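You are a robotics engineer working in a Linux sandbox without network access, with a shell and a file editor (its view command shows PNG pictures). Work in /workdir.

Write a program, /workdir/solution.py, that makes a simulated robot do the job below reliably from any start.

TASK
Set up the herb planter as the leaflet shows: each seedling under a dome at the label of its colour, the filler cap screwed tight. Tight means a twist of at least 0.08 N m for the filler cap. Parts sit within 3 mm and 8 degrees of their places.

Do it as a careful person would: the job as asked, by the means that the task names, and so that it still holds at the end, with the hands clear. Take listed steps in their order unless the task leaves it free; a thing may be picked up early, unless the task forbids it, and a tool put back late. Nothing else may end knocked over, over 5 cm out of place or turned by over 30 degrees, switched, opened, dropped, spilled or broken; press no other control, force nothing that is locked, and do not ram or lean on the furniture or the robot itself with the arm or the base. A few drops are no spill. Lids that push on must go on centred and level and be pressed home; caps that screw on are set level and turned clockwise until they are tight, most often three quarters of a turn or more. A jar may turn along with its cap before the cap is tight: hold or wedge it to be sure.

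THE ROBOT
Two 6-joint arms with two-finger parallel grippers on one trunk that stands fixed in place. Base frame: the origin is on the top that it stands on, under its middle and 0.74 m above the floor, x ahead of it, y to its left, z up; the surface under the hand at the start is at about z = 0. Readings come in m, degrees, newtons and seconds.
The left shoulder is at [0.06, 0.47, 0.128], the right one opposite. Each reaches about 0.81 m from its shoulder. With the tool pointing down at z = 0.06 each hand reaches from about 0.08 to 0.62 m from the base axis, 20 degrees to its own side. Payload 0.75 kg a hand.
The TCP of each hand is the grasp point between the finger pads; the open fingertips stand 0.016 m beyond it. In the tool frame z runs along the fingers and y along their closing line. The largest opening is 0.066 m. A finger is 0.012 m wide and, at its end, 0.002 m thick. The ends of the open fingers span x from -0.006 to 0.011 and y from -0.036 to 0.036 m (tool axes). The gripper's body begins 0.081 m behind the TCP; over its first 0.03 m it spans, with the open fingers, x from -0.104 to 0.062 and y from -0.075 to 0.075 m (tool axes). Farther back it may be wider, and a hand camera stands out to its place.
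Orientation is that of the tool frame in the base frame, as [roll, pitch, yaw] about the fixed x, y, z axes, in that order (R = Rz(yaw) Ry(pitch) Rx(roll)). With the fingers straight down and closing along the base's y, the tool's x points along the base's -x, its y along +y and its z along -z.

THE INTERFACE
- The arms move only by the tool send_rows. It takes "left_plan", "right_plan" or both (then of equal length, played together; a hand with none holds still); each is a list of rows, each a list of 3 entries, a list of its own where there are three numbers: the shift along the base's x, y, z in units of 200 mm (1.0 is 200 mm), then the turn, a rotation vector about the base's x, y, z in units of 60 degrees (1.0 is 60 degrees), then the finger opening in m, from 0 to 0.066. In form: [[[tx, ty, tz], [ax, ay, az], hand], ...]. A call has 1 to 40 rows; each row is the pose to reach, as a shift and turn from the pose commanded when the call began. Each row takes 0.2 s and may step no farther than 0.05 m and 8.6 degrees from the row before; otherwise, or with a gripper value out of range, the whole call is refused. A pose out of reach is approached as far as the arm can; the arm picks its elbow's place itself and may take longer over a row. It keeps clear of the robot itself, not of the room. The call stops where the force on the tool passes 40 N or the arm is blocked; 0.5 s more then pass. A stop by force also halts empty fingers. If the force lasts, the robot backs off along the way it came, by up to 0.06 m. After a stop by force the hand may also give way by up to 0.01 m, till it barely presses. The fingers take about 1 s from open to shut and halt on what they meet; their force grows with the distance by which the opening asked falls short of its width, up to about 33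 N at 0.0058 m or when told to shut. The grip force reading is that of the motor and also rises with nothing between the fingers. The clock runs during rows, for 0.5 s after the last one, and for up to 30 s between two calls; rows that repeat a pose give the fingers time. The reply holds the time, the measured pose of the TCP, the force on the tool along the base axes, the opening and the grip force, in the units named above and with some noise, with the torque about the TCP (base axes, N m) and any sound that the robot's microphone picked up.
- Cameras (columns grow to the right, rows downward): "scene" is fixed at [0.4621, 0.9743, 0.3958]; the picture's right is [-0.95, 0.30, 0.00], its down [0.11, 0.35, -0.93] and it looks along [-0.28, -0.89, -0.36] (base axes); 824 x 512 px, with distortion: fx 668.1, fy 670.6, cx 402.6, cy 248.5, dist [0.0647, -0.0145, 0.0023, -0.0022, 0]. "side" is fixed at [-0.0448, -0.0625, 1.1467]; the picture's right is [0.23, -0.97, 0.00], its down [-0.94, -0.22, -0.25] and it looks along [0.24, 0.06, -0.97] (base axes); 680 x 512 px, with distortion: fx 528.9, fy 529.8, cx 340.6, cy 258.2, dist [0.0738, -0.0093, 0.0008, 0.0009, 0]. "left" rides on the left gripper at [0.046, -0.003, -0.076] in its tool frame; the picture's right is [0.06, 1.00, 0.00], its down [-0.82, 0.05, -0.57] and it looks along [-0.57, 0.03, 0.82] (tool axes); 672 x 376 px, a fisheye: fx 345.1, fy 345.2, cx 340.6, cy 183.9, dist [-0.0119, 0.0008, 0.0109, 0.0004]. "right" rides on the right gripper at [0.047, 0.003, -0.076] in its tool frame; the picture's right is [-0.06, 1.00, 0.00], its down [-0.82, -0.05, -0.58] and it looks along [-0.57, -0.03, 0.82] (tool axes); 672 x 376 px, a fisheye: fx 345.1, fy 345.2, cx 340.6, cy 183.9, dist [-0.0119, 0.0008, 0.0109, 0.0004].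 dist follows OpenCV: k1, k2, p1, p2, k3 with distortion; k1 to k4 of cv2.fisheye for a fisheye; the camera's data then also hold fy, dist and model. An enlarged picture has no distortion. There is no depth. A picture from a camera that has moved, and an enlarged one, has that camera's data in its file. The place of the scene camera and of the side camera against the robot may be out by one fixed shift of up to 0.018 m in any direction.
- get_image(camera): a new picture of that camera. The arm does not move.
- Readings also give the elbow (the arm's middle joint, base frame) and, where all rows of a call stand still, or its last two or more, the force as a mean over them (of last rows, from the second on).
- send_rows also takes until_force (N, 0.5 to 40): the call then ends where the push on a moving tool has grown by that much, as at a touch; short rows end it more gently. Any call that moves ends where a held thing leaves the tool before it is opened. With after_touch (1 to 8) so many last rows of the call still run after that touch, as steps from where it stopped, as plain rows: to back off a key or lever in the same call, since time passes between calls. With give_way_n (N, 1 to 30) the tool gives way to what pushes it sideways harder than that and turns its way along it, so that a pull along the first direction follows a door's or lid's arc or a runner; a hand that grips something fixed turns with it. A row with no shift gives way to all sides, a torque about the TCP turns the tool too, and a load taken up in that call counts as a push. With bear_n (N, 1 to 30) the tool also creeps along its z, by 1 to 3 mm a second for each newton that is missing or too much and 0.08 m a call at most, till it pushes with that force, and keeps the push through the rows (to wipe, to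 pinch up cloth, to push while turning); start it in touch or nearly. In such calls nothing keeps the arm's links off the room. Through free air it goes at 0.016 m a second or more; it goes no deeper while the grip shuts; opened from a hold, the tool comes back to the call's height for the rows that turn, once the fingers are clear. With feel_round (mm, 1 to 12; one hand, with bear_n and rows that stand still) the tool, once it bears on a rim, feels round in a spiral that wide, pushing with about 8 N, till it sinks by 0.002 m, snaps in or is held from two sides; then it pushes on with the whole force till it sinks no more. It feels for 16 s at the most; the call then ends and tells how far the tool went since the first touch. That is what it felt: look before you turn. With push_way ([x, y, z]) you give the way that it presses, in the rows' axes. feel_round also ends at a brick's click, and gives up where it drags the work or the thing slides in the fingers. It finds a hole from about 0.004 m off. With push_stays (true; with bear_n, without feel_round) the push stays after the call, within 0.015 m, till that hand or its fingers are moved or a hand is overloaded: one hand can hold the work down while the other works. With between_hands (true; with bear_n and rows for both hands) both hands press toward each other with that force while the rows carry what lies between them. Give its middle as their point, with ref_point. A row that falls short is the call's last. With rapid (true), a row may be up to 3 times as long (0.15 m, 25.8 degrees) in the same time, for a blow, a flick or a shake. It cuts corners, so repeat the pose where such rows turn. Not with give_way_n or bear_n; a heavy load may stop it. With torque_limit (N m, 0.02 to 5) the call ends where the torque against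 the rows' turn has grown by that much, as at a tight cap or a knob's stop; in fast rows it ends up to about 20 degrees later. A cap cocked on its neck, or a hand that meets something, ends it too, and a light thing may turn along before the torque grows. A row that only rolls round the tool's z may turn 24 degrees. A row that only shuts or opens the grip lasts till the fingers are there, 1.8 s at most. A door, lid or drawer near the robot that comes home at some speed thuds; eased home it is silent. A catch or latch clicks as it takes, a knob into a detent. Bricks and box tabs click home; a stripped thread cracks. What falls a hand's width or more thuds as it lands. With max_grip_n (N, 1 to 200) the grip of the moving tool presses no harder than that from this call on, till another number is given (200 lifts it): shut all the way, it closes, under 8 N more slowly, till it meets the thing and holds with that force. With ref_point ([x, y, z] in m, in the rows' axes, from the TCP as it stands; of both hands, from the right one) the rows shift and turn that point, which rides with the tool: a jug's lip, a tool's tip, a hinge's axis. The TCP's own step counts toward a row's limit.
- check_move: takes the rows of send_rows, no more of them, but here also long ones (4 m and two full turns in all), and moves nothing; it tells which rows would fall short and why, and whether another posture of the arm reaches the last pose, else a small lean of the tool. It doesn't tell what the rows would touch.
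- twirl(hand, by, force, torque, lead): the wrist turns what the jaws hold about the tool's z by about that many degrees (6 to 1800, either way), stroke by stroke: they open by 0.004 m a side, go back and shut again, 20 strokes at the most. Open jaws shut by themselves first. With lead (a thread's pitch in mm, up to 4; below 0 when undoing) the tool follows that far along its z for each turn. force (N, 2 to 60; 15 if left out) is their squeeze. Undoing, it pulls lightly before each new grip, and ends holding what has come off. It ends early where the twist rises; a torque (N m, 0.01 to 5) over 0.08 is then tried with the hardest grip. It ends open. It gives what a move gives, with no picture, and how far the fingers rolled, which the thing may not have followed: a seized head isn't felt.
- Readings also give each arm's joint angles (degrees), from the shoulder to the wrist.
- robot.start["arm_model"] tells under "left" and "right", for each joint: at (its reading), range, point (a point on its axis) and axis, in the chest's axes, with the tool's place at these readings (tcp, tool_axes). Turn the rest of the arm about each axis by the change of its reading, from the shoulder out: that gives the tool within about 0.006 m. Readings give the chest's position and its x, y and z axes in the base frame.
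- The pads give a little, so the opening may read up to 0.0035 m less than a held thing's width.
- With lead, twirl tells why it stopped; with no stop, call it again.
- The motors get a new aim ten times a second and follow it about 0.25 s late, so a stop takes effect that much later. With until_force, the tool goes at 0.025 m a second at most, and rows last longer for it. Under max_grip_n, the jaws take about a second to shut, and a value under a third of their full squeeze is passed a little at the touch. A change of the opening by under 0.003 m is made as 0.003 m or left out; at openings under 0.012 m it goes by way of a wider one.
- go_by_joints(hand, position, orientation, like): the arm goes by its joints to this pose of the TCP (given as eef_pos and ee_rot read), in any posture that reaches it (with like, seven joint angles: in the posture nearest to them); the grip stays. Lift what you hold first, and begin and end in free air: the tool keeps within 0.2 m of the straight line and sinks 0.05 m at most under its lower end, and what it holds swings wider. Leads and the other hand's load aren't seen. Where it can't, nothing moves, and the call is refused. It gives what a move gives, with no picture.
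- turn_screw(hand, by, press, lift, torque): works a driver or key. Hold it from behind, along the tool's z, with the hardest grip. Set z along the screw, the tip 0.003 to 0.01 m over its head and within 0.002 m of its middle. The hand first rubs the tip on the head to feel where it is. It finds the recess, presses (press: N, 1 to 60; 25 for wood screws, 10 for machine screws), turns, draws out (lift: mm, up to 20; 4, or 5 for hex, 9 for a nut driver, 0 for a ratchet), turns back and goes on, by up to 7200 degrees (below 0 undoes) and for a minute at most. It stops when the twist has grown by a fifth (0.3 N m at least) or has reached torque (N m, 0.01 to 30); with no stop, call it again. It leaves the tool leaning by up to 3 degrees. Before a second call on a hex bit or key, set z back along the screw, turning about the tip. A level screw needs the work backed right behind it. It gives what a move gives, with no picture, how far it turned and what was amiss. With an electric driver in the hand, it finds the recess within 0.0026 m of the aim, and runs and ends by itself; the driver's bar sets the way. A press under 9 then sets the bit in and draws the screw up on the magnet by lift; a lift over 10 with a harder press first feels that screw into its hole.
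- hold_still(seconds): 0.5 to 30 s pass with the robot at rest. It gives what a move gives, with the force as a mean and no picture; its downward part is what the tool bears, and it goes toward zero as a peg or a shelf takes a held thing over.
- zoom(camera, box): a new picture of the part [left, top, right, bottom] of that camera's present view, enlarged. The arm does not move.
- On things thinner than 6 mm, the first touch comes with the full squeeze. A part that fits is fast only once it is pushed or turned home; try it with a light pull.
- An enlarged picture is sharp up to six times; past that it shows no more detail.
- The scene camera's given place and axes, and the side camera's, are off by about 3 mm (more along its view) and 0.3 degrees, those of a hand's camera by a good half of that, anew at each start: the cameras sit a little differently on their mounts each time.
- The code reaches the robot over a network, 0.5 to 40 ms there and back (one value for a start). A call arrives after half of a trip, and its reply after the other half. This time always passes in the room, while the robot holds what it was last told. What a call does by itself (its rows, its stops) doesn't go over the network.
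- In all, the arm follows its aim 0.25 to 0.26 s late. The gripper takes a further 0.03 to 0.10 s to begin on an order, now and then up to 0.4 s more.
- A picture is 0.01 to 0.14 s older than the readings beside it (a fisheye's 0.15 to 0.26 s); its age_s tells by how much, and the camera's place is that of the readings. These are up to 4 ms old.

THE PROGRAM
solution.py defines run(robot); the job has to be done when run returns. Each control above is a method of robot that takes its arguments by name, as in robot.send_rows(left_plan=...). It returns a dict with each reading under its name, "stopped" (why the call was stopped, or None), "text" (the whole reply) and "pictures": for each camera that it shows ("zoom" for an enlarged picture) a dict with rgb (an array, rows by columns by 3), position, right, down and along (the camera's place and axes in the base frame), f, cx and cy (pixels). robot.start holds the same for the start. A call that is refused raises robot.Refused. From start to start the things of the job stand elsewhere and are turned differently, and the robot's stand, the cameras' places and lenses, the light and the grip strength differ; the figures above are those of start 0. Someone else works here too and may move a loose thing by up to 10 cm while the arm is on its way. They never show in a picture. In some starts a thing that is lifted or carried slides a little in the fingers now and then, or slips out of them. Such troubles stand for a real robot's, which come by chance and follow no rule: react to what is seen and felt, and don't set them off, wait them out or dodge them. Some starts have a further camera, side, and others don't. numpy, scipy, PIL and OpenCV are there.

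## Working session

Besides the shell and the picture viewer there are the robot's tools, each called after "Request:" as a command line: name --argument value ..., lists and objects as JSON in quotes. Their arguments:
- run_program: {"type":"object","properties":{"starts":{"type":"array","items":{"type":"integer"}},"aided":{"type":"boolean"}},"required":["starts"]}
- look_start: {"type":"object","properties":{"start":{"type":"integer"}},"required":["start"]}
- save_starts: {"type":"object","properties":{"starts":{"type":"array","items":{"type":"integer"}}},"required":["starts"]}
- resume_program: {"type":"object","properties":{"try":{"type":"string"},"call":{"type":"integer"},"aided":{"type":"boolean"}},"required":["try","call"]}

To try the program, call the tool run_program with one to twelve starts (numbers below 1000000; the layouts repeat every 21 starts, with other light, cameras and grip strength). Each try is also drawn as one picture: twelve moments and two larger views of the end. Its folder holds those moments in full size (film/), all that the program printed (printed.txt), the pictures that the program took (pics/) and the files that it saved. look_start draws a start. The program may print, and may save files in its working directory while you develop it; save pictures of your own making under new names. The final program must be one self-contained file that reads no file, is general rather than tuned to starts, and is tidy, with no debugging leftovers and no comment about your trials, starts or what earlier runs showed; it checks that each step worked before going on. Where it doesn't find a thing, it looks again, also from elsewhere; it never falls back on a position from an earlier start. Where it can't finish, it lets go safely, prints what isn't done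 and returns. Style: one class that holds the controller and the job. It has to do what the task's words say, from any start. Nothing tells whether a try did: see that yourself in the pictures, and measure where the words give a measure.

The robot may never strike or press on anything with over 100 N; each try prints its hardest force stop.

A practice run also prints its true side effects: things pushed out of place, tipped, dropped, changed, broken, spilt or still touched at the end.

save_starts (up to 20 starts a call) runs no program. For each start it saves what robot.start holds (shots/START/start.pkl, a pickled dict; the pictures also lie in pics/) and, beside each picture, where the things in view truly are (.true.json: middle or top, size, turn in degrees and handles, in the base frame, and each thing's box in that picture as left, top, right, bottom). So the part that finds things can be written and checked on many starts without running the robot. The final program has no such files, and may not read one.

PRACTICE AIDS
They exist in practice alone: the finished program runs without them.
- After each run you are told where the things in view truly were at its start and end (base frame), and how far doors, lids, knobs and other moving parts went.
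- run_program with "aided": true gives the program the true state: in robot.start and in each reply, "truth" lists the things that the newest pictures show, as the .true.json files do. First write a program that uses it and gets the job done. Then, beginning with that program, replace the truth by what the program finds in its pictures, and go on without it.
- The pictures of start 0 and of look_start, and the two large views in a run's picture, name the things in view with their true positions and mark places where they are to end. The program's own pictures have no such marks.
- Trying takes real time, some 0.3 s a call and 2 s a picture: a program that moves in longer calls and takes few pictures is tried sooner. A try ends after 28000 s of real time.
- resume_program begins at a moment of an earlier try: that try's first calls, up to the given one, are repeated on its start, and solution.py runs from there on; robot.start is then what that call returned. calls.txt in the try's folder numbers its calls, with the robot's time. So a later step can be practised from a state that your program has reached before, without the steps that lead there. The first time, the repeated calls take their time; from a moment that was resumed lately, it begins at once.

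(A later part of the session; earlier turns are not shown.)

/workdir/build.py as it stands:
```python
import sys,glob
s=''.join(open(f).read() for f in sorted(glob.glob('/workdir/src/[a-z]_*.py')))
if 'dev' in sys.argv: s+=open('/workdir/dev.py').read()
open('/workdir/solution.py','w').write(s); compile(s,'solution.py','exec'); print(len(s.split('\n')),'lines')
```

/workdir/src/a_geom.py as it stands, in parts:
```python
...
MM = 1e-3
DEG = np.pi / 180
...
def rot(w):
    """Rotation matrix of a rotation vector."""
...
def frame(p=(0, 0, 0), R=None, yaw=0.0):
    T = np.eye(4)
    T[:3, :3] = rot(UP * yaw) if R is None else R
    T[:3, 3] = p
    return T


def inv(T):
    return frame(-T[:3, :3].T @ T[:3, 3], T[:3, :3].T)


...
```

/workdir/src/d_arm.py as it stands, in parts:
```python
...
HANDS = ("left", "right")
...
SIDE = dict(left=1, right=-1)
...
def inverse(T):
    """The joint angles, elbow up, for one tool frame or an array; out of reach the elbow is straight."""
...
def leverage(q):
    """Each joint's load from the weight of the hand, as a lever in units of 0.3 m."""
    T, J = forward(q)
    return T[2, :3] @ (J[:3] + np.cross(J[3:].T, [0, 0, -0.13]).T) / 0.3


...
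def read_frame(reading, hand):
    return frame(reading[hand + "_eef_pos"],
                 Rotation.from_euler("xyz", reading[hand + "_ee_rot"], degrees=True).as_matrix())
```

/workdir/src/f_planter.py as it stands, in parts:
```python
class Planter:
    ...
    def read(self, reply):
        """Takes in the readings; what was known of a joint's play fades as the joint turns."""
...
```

View /workdir/runs/008_start0/film.png

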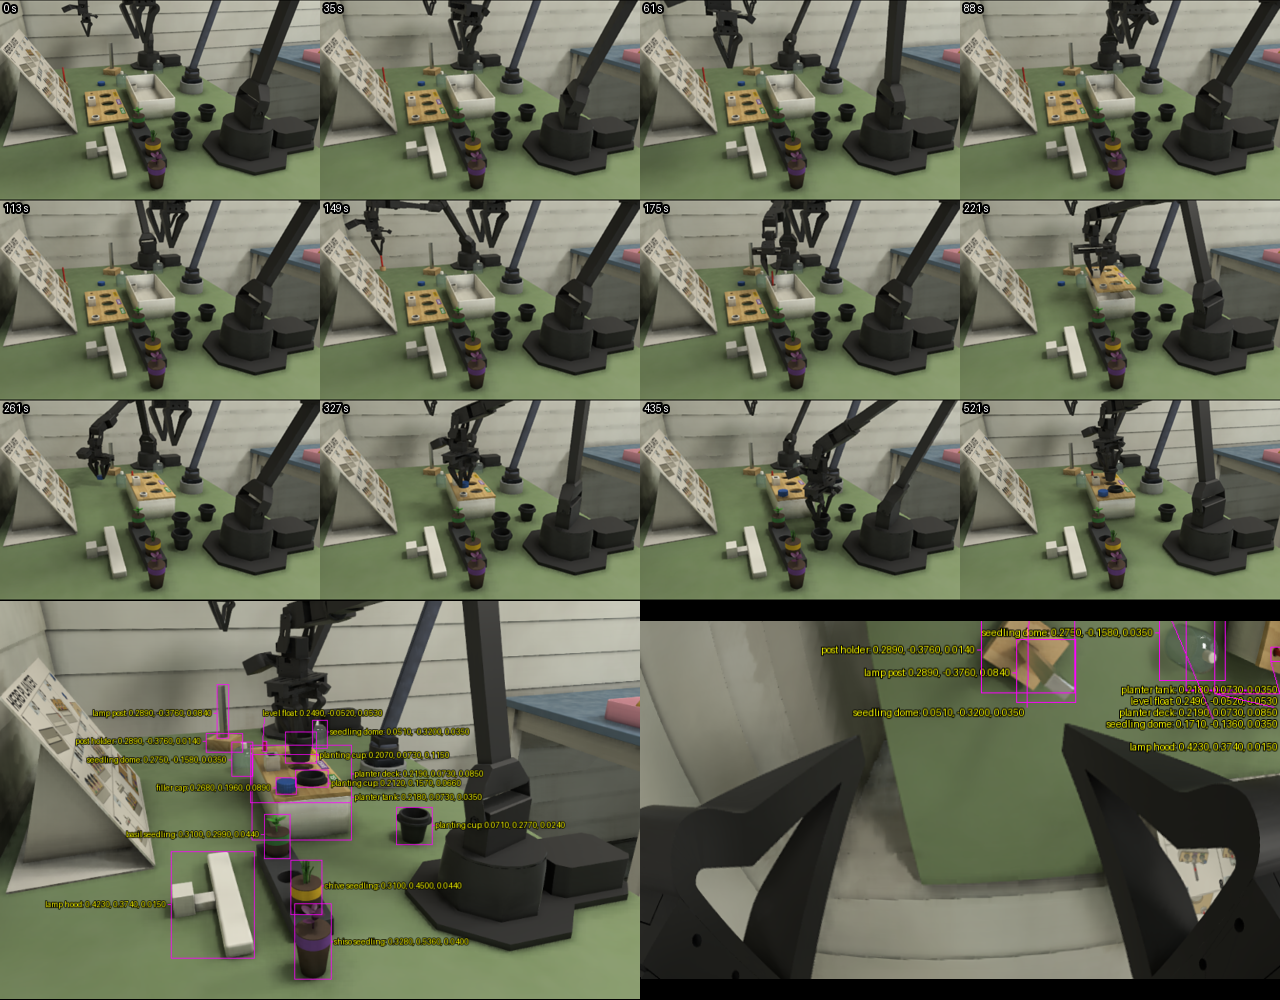

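```bash
cd /workdir && cut -c1-170 runs/008_start0/dev.txt | sed -n '191,$p' | grep -v -E "^ +[0-9]+ +[0-9]+ +[0-9]+     (tank|deck|green|purple|yellow|tray|hood|dome|stand|sleeve|float|post).* True" | grep -v " look " | grep -v "  = " | cut -c1-5,17- | head -150
```

```text
  87  steer left free miss [ 0.14  0.15 -0.36] rot [ 0.12  0.01  0.15] z 143.3 lag [ 0.14 -2.15  0.09  0.10  0.09 -0.11]
  89  steer left free miss [ 1.06 -1.24  0.27] rot [-0.09  0.22  0.05] z 132.8 lag [ 0.10  0.41 -0.58  0.29  0.49 -0.25]
  90  steer left free miss [ 0.76 -0.61  1.38] rot [-0.28 -0.18  0.05] z 128.8 lag [-0.16  0.32 -0.89  0.48  0.42 -0.23]
  91  steer left free miss [ 0.66 -0.82  0.37] rot [-0.28 -0.18  0.05] z 128.8 lag [-0.18 -2.23 -0.94  0.63  0.19 -0.25]
  92  steer left free miss [-0.85 -0.94 -0.83] rot [ 0.22 -0.07 -0.05] z 128.8 lag [-0.21 -2.06 -1.01  0.40  0.15 -0.28]
  93  steer left free miss [-0.65 -0.13  0.27] rot [ 0.12 -0.08 -0.05] z 128.8 lag [-0.23  0.27 -0.98  0.15  0.17 -0.15]
  94  doubt tank deck 0.49
  95  steer left free miss [ 0.83  1.32 -0.70] rot [-0.17  0.36  0.05] z 125.9 lag [-0.18  0.30 -0.42  0.48  0.27 -0.11]
  96  steer left free miss [-0.37  0.03 -0.10] rot [ 0.04 -0.04 -0.04] z 123.4 lag [ 0.09  0.26 -0.33  0.35  0.22 -0.17]
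  97  steer left touch miss [-0.16 -0.72 -0.19] rot [ 0.04 -0.04  0.04] z 115.9 lag [ 0.06  0.36 -0.46  0.43  0.22 -0.13]
  97  lower deck 0.0180 0.0182
  98  steer left touch miss [ 0.35  0.29 -0.76] rot [ 0.13 -0.04 -0.08] z 100.9 lag [-0.11  0.30 -0.25  0.35  0.13 -0.08]
  98  lower deck 0.0030 0.0037
  99  steer left touch miss [ 0.65  0.01 -1.05] rot [ 0.03  0.06  0.01] z 96.9 lag [ 0.16  0.42 -0.37  0.49  0.17 -0.17]
  99  lower deck -0.0010 0.0000
 100  steer left touch miss [ 0.65  0.02 -4.05] rot [ 0.13  0.07  0.02] z 93.9 lag [ 0.20  0.62 -0.10  0.40 -0.26 -0.10]
 100  lower deck -0.0040 -0.0000
 102  grip left 0.0480 width 48.4
 103  steer left free miss [-0.17  0.05 -4.05] rot [ 0.30  0.49  0.08] z 144.0 lag [-0.06 -1.73 -0.96  0.40  0.48 -0.22]
 104  grip left 0.0660 width 66.1
 105      cap     True sh 1.00 len  23 shown 1.00 chi  0.5 d [ 0.16 -0.16 -0.21] [ 0.15  0.04  0.01] err [ 7.38  3.54  0.03] tilt 0.0/0
 105  DONE deck [-0.03 -0.32  0.15] [{'name': 'planter deck', 'centre': [0.218, 0.074, 0.085], 'size': [0.3, 0.13, 0.042], 'yaw': -94.0, 'tilt': 0, 'foot_top_z
 105  STATE deck 105
 105  PLAN cap right lean 0.0000 cost 2.4 [ 0.08 -0.09]
 106  travel left miss [ 0.13  0.88  1.01 -0.47 -0.54  0.06] lag [ 0.22 -0.85  0.71  0.04 -0.06 -0.09]
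 107  travel right miss [ 0.45 -0.14 -0.71  0.03  1.28  0.26] lag [ 0.35  1.04 -0.96 -0.11  0.61 -0.10]
 108      cap     True sh 0.97 len  70 shown 1.00 chi  0.4 d [-0.06 -0.07 -0.17] [ 0.14 -0.05 -0.00] err [ 7.35  3.50  0.03] tilt 0.0/0
 108      cap     True sh 0.97 len  70 shown 1.00 chi  0.3 d [ 0.02  0.03 -0.06] [ 0.15 -0.06 -0.00] err [ 7.36  3.50  0.02] tilt 0.0/0
 109  steer right free miss [ 3.79  2.17  4.76] rot [-0.16 -0.53  0.07] z 32.0 lag [ 0.14  0.97 -0.51  0.11  0.42 -0.08]
 110      cap     True sh 0.94 len  81 shown 1.00 chi  1.6 d [ 0.24  0.17 -0.64] [-0.00  0.06  0.00] err [ 7.39  3.53 -0.02] tilt 0.0/0
 110      cap     True sh 0.93 len  81 shown 1.00 chi  0.7 d [ 0.15  0.13 -0.36] [-0.03  0.04  0.00] err [ 7.43  3.54 -0.03] tilt 0.0/0
 111  steer right free miss [ 2.85  2.57  2.63] rot [ 0.18 -0.81  0.14] z 24.0 lag [ 0.04  0.87 -1.26 -0.04  0.13  0.18]
 112  steer right touch miss [ 0.66 -0.03  1.06] rot [ 0.09 -0.31  0.13] z 20.0 lag [ 0.11  0.66 -1.16  0.09 -0.08  0.06]
 113  grip right 0.0000 width 33.3
 114  steer right free miss [-0.65 -0.61 -0.97] rot [-0.04  0.30 -0.00] z 49.0 lag [ 0.11 -1.06 -1.23  0.19  0.59 -0.12]
 115  travel right miss [ 0.02  0.06 -0.15 -0.25  0.01  0.37] lag [ 0.16  0.93 -0.31 -0.04  0.14  0.24]
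 116  steer right free miss [ 0.08 -0.82  0.01] rot [-0.13  0.14 -0.27] z 49.1 lag [ 0.08  0.88 -1.30  0.11  0.25 -0.19]
 117  steer right free miss [-0.23 -0.03 -0.47] rot [-0.14  0.04 -0.26] z 49.1 lag [ 0.03 -0.92 -0.31  0.12  0.56 -0.20]
 118      cap     True sh 0.82 len  78 shown 0.99 chi  0.6 d [-0.20  0.21  0.20] [-0.38 -0.25 -0.00] err [ 6.80  0.82  0.19] tilt 0.4/0
 119  steer right free miss [ 0.56  0.48 -0.52] rot [-0.04  0.24  0.06] z 30.9 lag [-0.06  1.14 -0.60  0.15  0.40 -0.26]
 120  steer right free miss [ 0.88  0.80  1.28] rot [ 0.23 -0.36  0.13] z 26.9 lag [-0.08  0.93 -1.27 -0.11  0.21  0.00]
 121  steer right free miss [ 0.27 -0.01  0.10] rot [ 0.13  0.04  0.13] z 26.9 lag [-0.03 -0.92 -0.64 -0.06  0.27  0.07]
 122      cap     True sh 0.88 len  78 shown 0.94 chi  9.4 d [-0.77 -0.09 -0.01] [-0.13 -0.15 -0.00] err [ 6.55  0.75  0.02] tilt 0.1/0
 123  steer right free miss [ 0.12 -0.53 -0.94] rot [ 0.02  0.19 -0.16] z 23.9 lag [-0.08  1.05 -0.62 -0.08  0.31 -0.08]
 124  steer right free miss [-0.10  0.19  0.77] rot [ 0.02 -0.31 -0.17] z 21.4 lag [-0.06  0.83 -0.45 -0.05  0.06 -0.15]
 125  steer right touch miss [-0.02 -0.30 -1.35] rot [ 0.02 -0.21 -0.18] z 17.9 lag [-0.08  0.83 -0.13 -0.06 -0.47 -0.33]
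 125  lower cap -0.0010 0.0004
 126  steer right touch miss [-0.67 -1.90 -3.65] rot [-0.01  0.30  0.02] z 14.9 lag [ 0.01  1.11 -0.03 -0.08 -0.35 -0.05]
 126  lower cap -0.0040 -0.0004
 128  grip right 0.0552 width 55.4
 129  steer right free miss [ 0.30 -0.22 -0.51] rot [ 0.07 -0.09  0.11] z 53.6 lag [ 0.17 -0.95 -1.11 -0.12  0.34  0.06]
 130  grip right 0.0660 width 66.1
 131      cap     True sh 0.91 len  64 shown 1.00 chi  0.3 d [-0.85  0.28  0.39] [ 0.01  0.00 -0.01] err [ 7.30  1.06  0.02] tilt 0.0/0
 131      cap     True sh 0.91 len  64 shown 1.00 chi  0.1 d [-0.07 -0.06  0.19] [ 0.01  0.02  0.00] err [ 7.30  0.91  0.02] tilt 0.0/0
 131  PLAN cap left lean 0.0000 cost 0.3 None
 133  travel right miss [-0.20  0.36  1.24  0.33 -0.38 -0.04] lag [-0.28 -0.59  0.77  0.23 -0.04  0.02]
 135  travel left miss [ 0.01 -0.64 -0.80  0.10  0.67  0.45] lag [-0.08  0.22 -0.50  0.15  0.40  0.25]
 136      cap     True sh 0.94 len  72 shown 1.00 chi  4.1 d [ 0.72  0.04 -1.63] [-0.08 -0.07  0.02] err [ 7.30  0.95 -0.06] tilt 0.0/0
 136      cap     True sh 0.94 len  72 shown 1.00 chi  0.5 d [-0.03 -0.10 -0.31] [-0.14  0.04 -0.00] err [ 7.29  0.94 -0.06] tilt 0.0/0
 137  steer left free miss [-0.56 -0.65  0.37] rot [ 0.10 -0.09 -0.20] z 31.9 lag [ 0.21  0.34 -0.52  0.25  0.39  0.05]
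 138      cap     True sh 0.98 len  86 shown 1.00 chi  0.5 d [ 0.06 -0.13  0.12] [-0.01  0.06  0.00] err [ 7.31  1.01 -0.10] tilt 0.0/0
 138      cap     True sh 0.97 len  85 shown 1.00 chi  0.2 d [ 0.07 -0.05  0.05] [-0.02  0.05  0.00] err [ 7.31  1.01 -0.10] tilt 0.0/0
 139  steer left free miss [-0.63 -0.55  0.51] rot [ 0.10 -0.21 -0.21] z 23.9 lag [ 0.19  0.27 -0.47  0.04  0.22  0.13]
 140  steer left touch miss [ 0.07  0.77 -0.98] rot [-0.11  0.29 -0.12] z 19.9 lag [-0.11  0.38 -0.50  0.17  0.42 -0.05]
 141  grip left 0.0000 width 33.1
 142  steer left free miss [ 0.49 -1.70  7.27] rot [-0.08 -0.71 -0.06] z 49.3 lag [ 0.07 -2.24 -1.37  0.02  0.77  0.09]
 144  travel left miss [-0.09  0.41  0.44  0.03 -0.18  0.04] lag [ 0.12  0.66 -0.02  0.08  0.04  0.09]
 145  steer left free miss [ 0.61 -0.53  0.40] rot [ 0.34  0.13 -0.24] z 130.7 lag [ 0.05  0.84 -0.33 -0.12  0.26  0.19]
 146  steer left free miss [ 1.11 -0.74  1.11] rot [ 0.05 -0.38 -0.24] z 130.7 lag [ 0.20  0.76 -1.06  0.05  0.42  0.05]
 147  steer left free miss [ 0.41 -0.28 -4.80] rot [ 0.03  0.62 -0.24] z 130.7 lag [ 0.27 -1.09 -1.01 -0.03  0.08  0.03]
 148  steer left free miss [ 0.01 -0.06 -0.18] rot [-0.05 -0.08  0.16] z 130.7 lag [ 0.24  0.74 -0.26  0.04 -0.03  0.13]
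 149      cap     True sh 0.85 len  84 shown 1.00 chi  1.1 d [-0.25  0.23  0.40] [-1.05  1.17  0.00] err [ 4.77  2.16 -0.35] tilt 0.2/0
 150  steer left free miss [-0.91  0.29 -0.97] rot [-0.05  0.38  0.06] z 120.2 lag [ 0.14  0.90 -0.26  0.04  0.19 -0.00]
 151  steer left free miss [ 1.20 -1.23  3.54] rot [ 0.06 -0.72  0.15] z 116.2 lag [ 0.09  0.50 -0.50  0.00  0.11  0.32]
 152  steer left free miss [ 0.19 -0.07 -1.58] rot [ 0.05  0.18  0.16] z 116.2 lag [ 0.29 -1.00 -1.00 -0.06  0.02  0.24]
 153  steer left free miss [-1.11  0.02 -1.58] rot [ 0.15  0.38  0.06] z 116.2 lag [ 0.25  0.72 -0.96 -0.15  0.12  0.32]
 154  steer left free miss [ 0.29  0.04  0.42] rot [-0.04 -0.22  0.06] z 116.2 lag [ 0.10  0.58 -0.42 -0.09  0.26  0.36]
 155      cap     True sh 0.90 len  89 shown 1.00 chi  1.0 d [ 0.16 -0.17 -0.15] [-0.78  0.06 -0.00] err [ 4.38  2.39 -0.38] tilt 0.2/1
 155  doubt deck cap 0.27
 156  steer left free miss [-0.88  1.10 -0.88] rot [ 0.12  0.21  0.03] z 113.2 lag [ 0.33  0.52 -0.16 -0.24  0.13  0.53]
 157  steer left free miss [ 0.33  0.12 -0.37] rot [-0.17  0.10 -0.08] z 110.7 lag [ 0.29  0.63 -0.23 -0.06  0.19  0.35]
 158  steer left touch miss [-0.18  0.46 -1.86] rot [-0.08  0.00  0.02] z 103.2 lag [ 0.08  0.70  0.07 -0.04 -0.17  0.29]
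 158  lower cap 0.0030 0.0049
 159  steer left touch miss [-0.18 -0.02 -2.55] rot [-0.08  0.00 -0.09] z 99.2 lag [ 0.03  0.82  0.06 -0.04 -0.28  0.13]
 159  lower cap -0.0010 0.0016
 161  grip left 0.0552 width 55.1
 162  steer left free miss [-0.56  0.15  1.19] rot [ 0.23 -0.30 -0.34] z 137.0 lag [ 0.12 -1.35 -0.81 -0.11  0.11  0.14]
 163  grip left 0.0660 width 66.1
 164      cap     True sh 1.00 len  71 shown 1.00 chi  1.1 d [-0.32  0.38  0.75] [-0.75  0.42  0.00] err [ 4.45  2.93 -0.50] tilt 0.1/0
 164      cap     True sh 1.00 len  71 shown 1.00 chi  0.3 d [-0.00  0.00  0.18] [-0.56  0.40 -0.00] err [ 4.53  3.06 -0.44] tilt 0.2/0
 164  DONE cap [ 0.07 -0.07  1.64] [{'name': 'filler cap', 'centre': [0.267, 0.196, 0.091], 'size': [0.034, 0.034, 0.016], 'yaw': -49.0, 'tilt': 0, 'foot_top_z
 165  travel left miss [-0.02  0.22  0.35  0.07 -0.24 -0.00] lag [ 0.08 -1.13  0.12 -0.05 -0.19  0.13]
 166      cap     True sh 1.00 len  69 shown 1.00 chi  0.6 d [-0.17 -0.11 -0.08] [-0.00 -0.43  0.00] err [ 4.52  3.10 -0.45] tilt 0.3/0
 166      cap     True sh 1.00 len  69 shown 1.00 chi  0.2 d [-0.01 -0.01  0.05] [ 0.03 -0.39  0.00] err [ 4.53  3.10 -0.41] tilt 0.3/0
 167  steer left free miss [ 0.32 -0.34  0.22] rot [ 0.13  0.24  0.09] z 114.6 lag [ 0.37  0.84 -0.17 -0.22  0.14  0.58]
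 168  steer left free miss [-0.27 -0.49  0.36] rot [ 0.03 -0.36  0.08] z 106.6 lag [ 0.29  0.63  0.02 -0.23 -0.21  0.58]
 169  steer left free miss [-0.76  0.63 -0.52] rot [-0.08  0.23 -0.23] z 102.6 lag [ 0.00  0.65  0.11 -0.15 -0.08  0.24]
 170  t: 412.8
left_.2664, 0.1954, 0.0955]
left_79.1, 0.0, -22.6]
left_ce: [0.7, 0.1, 2.9]
left_ [1.16, 0.04, 2.88]
left_[0.27, 0.11, 0.05]
left_ 0.0661
left_: 0.1
left_s: [53.5, 2.9, 0.0, 112.7, -0.8, 64.8, -148.8]
left_039, 0.41, 0.425]
right0.2669, -0.4477, 0.3079]
right178.3, -1.7, 179.0]
rightrce: [0.4, 0.1, 0.3]
right: [0.3, -0.18, 0.12]
right [-0.03, 0.0, 0.0]
right: 0.0661
righte: 0.0
rightes: [7.5, -25.2, 0.0, 99.2, -1.5, 107.9, 8.1]
right.0131, -0.4801, 0.4249]
chest[-0.0, -0.0001, 0.1279]
chest0, 0.0, 0.0], [0.0, 1.0, 0.0], [0.0, 0.0, 1.0]]
finge211.0
strok
 171  steer left free miss [ 0.45  2.42  0.73] rot [ 0.48 -0.00 -0.54] z 132.9 lag [ 0.09 -1.31 -0.73  0.20  0.47 -0.04]
 172  grip left 0.0660 width 66.1
 173      cap     True sh 0.98 len  71 shown 1.00 chi  5.0 d [ 1.30  1.08 -1.58] [-0.74  0.09 -0.00] err [ 3.96  2.45 -0.43] tilt 0.1/0
 173      cup 1   True sh 0.83 len  71 shown 0.73 chi  5.0 d [ 0.00  0.93 -0.04] [-0.24 -0.18 -0.02] err [ 3.41  2.41  0.02] tilt 0.0/0
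 173      cup 3   True sh 0.61 len  51 shown 0.88 chi  3.8 d [-0.05  0.70 -0.13] [-0.29 -0.58 -0.02] err [ 3.25  1.44  0.02] tilt 0.0/0
 173      cap     True sh 0.97 len  70 shown 1.00 chi  0.2 d [ 0.10  0.06  0.18] [-0.58 -0.05 -0.00] err [ 3.79  2.73 -0.42] tilt 0.3/0
 173  STATE cap 173
 173  PLAN cup 1 left lean 0.0000 cost 0.1 None
 175  travel left miss [ 1.01 -0.73  0.99 -0.89 -1.54  1.64] lag [ 1.29 -0.08  1.10 -0.68 -1.26  1.62]
 176      cup 1   True sh 1.00 len 199 shown 0.96 chi  2.3 d [ 0.79 -0.60 -0.02] [-0.21 -0.13 -0.00] err [ 3.53  2.42 -0.02] tilt 0.0/0
 176      cup 1   True sh 1.00 len 199 shown 0.96 chi  0.4 d [ 0.16 -0.18 -0.07] [-0.14 -0.08  0.00] err [ 3.68  2.25  0.03] tilt 0.1/0
 176      cup 2   True sh 0.92 len  96 shown 0.50 chi  1.4 d [ 0.29 -0.02  0.23] [ 0.22 -0.02 -0.01] err [ 2.80  2.32  0.04] tilt 0.0/0
 176      cup 3   True sh 0.89 len  53 shown 0.28 chi  0.4 d [ 0.06 -0.03  0.01] [ 0.06  0.19  0.00] err [ 3.55  1.35  0.01] tilt 0.0/0
 176      cap     True sh 0.82 len  12 shown 0.30 chi  1.4 d [ 0.16  0.20  0.57] [ 0.21  0.32  0.00] err [ 3.96  2.63 -0.06] tilt 0.6/0
 177  steer left free miss [ 1.11 -1.11 -1.86] rot [ 0.43 -0.97  0.59] z 69.3 lag [ 1.24 -0.13  1.25 -0.73 -1.75  1.70]
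 178      cup 1   True sh 0.96 len 183 shown 0.95 chi  1.0 d [-0.14  0.08  0.25] [-0.08 -0.04  0.00] err [ 3.62  2.29  0.02] tilt 0.1/0
 178      cup 1   True sh 0.97 len 184 shown 0.95 chi  0.4 d [-0.02 -0.04  0.15] [-0.07 -0.04  0.00] err [ 3.65  2.24  0.05] tilt 0.1/0
 178      cup 2   True sh 0.92 len 109 shown 0.52 chi  0.5 d [-0.09  0.19  0.04] [ 0.21  0.18  0.00] err [ 2.82  2.33  0.05] tilt 0.0/0
 178      cup 3   True sh 0.92 len  69 shown 0.32 chi  0.1 d [-0.07 -0.02  0.07] [ 0.01  0.13  0.00] err [ 3.59  1.33  0.01] tilt 0.0/0
 179  steer left free miss [ 2.16 -2.63  0.04] rot [ 0.03 -0.57  0.46] z 61.3 lag [ 1.22  0.16  1.00 -0.67 -1.52  1.59]
 180  steer left touch miss [-0.72 -1.11  0.66] rot [ 0.22 -0.18 -0.45] z 57.3 lag [ 1.07  0.00  0.98 -0.28 -1.54  1.11]
 181  grip left 0.0000 width 51.6
 182  steer left free miss [ 2.61  2.71 -2.99] rot [ 0.05  0.52 -1.18] z 106.4 lag [ 1.20 -1.38  0.09 -0.79 -0.99  1.63]
 183  travel left miss [-0.07 -1.25  0.11 -0.57  0.33 -0.92] lag [ 0.53 -0.56  1.33 -0.62 -1.44  0.71]
 184  steer left free miss [ 1.03 -3.05  3.29] rot [-0.07 -1.32  0.40] z 148.2 lag [ 0.42 -2.41  1.19 -0.72 -1.40  0.40]
 185  steer left free miss [ 0.00  0.52 -2.73] rot [-0.09  0.18 -0.30] z 148.2 lag [ 0.41 -2.25  0.54 -0.53 -1.76  0.70]
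 186  steer left free miss [-0.09  1.46  2.98] rot [ 0.12 -0.02 -0.00] z 148.2 lag [ 0.58 -0.31  1.09 -0.65 -1.28  0.59]
 187  steer left free miss [-1.78 -0.78  0.99] rot [-0.08 -0.12  0.50] z 148.2 lag [ 0.79 -2.39  0.52 -0.63 -1.21  0.81]
 188      cap     True sh 0.96 len  61 shown 1.00 chi  0.4 d [-0.10  0.07 -0.27] [ 0.23 -0.06 -0.00] err [ 3.97  2.64 -0.12] tilt 0.5/0
 188      cup 1   True sh 0.90 len 144 shown 0.84 chi 125.9 d [ 0.25 -0.21 -6.83] [ 0.08 -0.51 -0.01] err [ 4.76  2.71 -0.18] tilt 0.3/0
```

```bash
cd /workdir && cat > exp/lag1.py <<'EOF'
import sys,pickle,glob
exec(''.join(open(f).read() for f in sorted(glob.glob('/workdir/src/[a-d]_*.py'))))
from scipy.optimize import least_squares
np.set_printoptions(precision=2,suppress=True,linewidth=200,floatmode='fixed',sign=' ')
def load(run):
    out=[]; f=open(run+'/log.pkl','rb')
    while True:
        try: r=pickle.load(f); r['pictures']=None; out.append(r)
        except EOFError: return out
def series(L,h):
    S=frame([.06,.47*SIDE[h],.128]); T=inv(S)@read_frame(L[0],h); q=inverse(T); rows=[]; way=np.zeros(6); held=0
    for r in L[1:]:
        if r['control']=='twirl': break
        if r['control']!='send_rows' or h+'_plan' not in r['args']: continue
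        P=r['args'][h+'_plan']; path=np.array([frame(T[:3,3]+np.array(a)*.2,rot(np.array(b)*60*DEG)@T[:3,:3]) for a,b,c in P]); T0=T; T=path[-1]
        q1=inverse(inv(S)@read_frame(r,h)); rows.append(dict(n=r['n'],T=T,T0=T0,path=path,q=q1,q0=q,grip=P[-1][2],qj=np.radians(r[h+'_joint angles'])[[0,1,3,4,5,6]])); q=q1
    return rows
if __name__=='__main__':
  for run in sys.argv[1:]:
    L=load(run)
    for h in HANDS:
        R=series(L,h); T=np.array([r['T'] for r in R]); q=np.array([r['q'] for r in R]); dq=q-np.array([r['q0'] for r in R]); lev=np.array([leverage(a) for a in q])
        free=np.array([r['grip']>.06 for r in R])
        def lags(x):
            T2=T.copy(); T2[:,:3,3]+=x[:3]*MM; T2[:,:3,:3]=T[:,:3,:3]@rot(x[3:6]*DEG); return (inverse(T2)-q)/DEG
        def last_dir(r):
            c=inverse(np.concatenate([r['T0'][None],r['path']])); d=np.zeros(6)
            for j in range(6):
                k=np.flatnonzero(np.abs(c[:,j]-c[-1,j])>(1.5 if j!=1 else 3)*DEG)
                if len(k): d[j]=np.sign(c[-1,j]-c[k[-1],j])
            return d
        s=np.array([last_dir(r) for r in R]); ok=(s!=0)&free[:,None]
        def res(x): return ((lags(x)-s*(x[6:12]+x[18:24]*np.abs(lev))-x[12:18]*lev)*ok).ravel()
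        o=least_squares(lambda x:np.r_[res(x),x[12:]*.02],np.zeros(24),loss='soft_l1',f_scale=.15); x=o.x; e=res(x).reshape(-1,6)
        print(run,h,'offset',x[:6],'start rpy',L[0][h+'_ee_rot'],'\n  fric',x[6:12],'fric/lev',x[18:24],'sag/lev',x[12:18],'rms',np.sqrt((e**2).sum(0)/ok.sum(0)),ok.sum(0))
EOF
python3 exp/lag1.py runs/008_start0 runs/008_start4 runs/008_start9; python3 - <<'EOF'
import pickle
f=open('/workdir/runs/008_start0/log.pkl','rb')
while True:
    try: r=pickle.load(f)
    except EOFError: break
    if r['control']=='twirl': print({k:v for k,v in r.items() if not k.startswith(('left','right','chest')) and k not in('text','truth')}); print(r['text'][-200:])
EOF
```

```text
runs/008_start0 left offset [-0.97 -0.58  3.66  0.08 -0.80  0.01] start rpy [179.9, -0.5, 180.0] 
  fric [ 0.17  0.47  2.86  0.15  0.13  0.23] fric/lev [-0.00  0.32 -2.30 -0.32  2.32  0.00] sag/lev [-0.00  0.76  0.35  1.14  2.94 -0.00] rms [ 0.14  0.11  0.11  0.10  0.14  0.11] [ 15  14  17   9  15  14]
runs/008_start0 right offset [ 0.82 -0.06  5.23 -0.00 -0.94  0.12] start rpy [-179.9, -0.7, -179.9] 
  fric [ 0.21 -0.02 -1.41  0.17  0.07  0.18] fric/lev [-0.00  0.68  1.89  0.92 -3.03  0.00] sag/lev [-0.00  0.74  0.42  1.43  0.78 -0.00] rms [ 0.10  0.15  0.15  0.09  0.16  0.19] [ 16  14  15   9  15  16]
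runs/008_start4 left offset [ 0.07  0.01  5.60  0.61 -0.77  0.04] start rpy [179.6, -0.4, 180.0] 
  fric [ 0.11  0.01  0.51  0.03  0.22  0.11] fric/lev [-0.00  0.65 -0.19  0.60 -1.48  0.00] sag/lev [-0.00  0.77  0.38  2.41  3.67 -0.00] rms [ 0.11  0.14  0.12  0.12  0.14  0.16] [ 16  14  16  11  15  16]
runs/008_start4 right offset [-0.66  0.09  5.53  0.07 -1.00  0.07] start rpy [-179.9, -0.5, 180.0] 
  fric [ 0.12  0.28  0.91  0.05  0.17  0.08] fric/lev [-0.00  0.57 -0.41  2.63  2.36  0.00] sag/lev [-0.00  0.87  0.34  0.14 -0.47  0.00] rms [ 0.09  0.06  0.13  0.11  0.13  0.17] [ 17  16  18  10  16  18]
runs/008_start9 left offset [-1.25  1.09  7.41  0.98 -0.89 -0.04] start rpy [179.5, -0.4, 179.9] 
  fric [ 0.20  0.46 -0.12  0.19  0.15  0.08] fric/lev [-0.00  0.38  0.53  0.56 -2.02  0.00] sag/lev [ 0.00  0.88  0.43  1.40  0.35  0.00] rms [ 0.13  0.10  0.22  0.13  0.19  0.21] [ 12  11  12  10   9  12]
runs/008_start9 right offset [-0.63 -1.38 11.41 -1.16 -0.88  0.03] start rpy [-179.4, -0.5, 180.0] 
  fric [ 0.17  0.12  0.12  0.19  0.25  0.16] fric/lev [ 0.00  0.57  0.27  0.02 -0.52  0.00] sag/lev [ 0.00  0.86  0.27  0.36  4.68  0.00] rms [ 0.12  0.16  0.19  0.09  0.17  0.22] [ 13  13  14  11  12  14]
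{'stopped': None, 't': 412.8, 'fingers rolled': 211.0, 'strokes': 4, 'pictures': {}, 'control': 'twirl', 'args': {'hand': 'left', 'by': 720, 'force': 15, 'torque': 0.15, 'lead': 3}, 'n': 170}
99.2, -1.5, 107.9, 8.1]
right_elbow: [-0.0131, -0.4801, 0.4249]
chest position: [-0.0, -0.0001, 0.1279]
chest axes: [[1.0, 0.0, 0.0], [0.0, 1.0, 0.0], [0.0, 0.0, 1.0]]
fingers rolled: 211.0
strokes: 4
```

```bash
cd /workdir; ls; wc -l src/*.py dev.py build.py
```

```text
build.py
dev.py
exp
mont.py
pics
runs
shots
solution.py
src
start0
tmp
  136 src/a_geom.py
  255 src/b_parts.py
  217 src/c_vision.py
  128 src/d_arm.py
  112 src/e_ways.py
  428 src/f_planter.py
  300 src/g_job.py
   93 dev.py
    4 build.py
 1673 total
```

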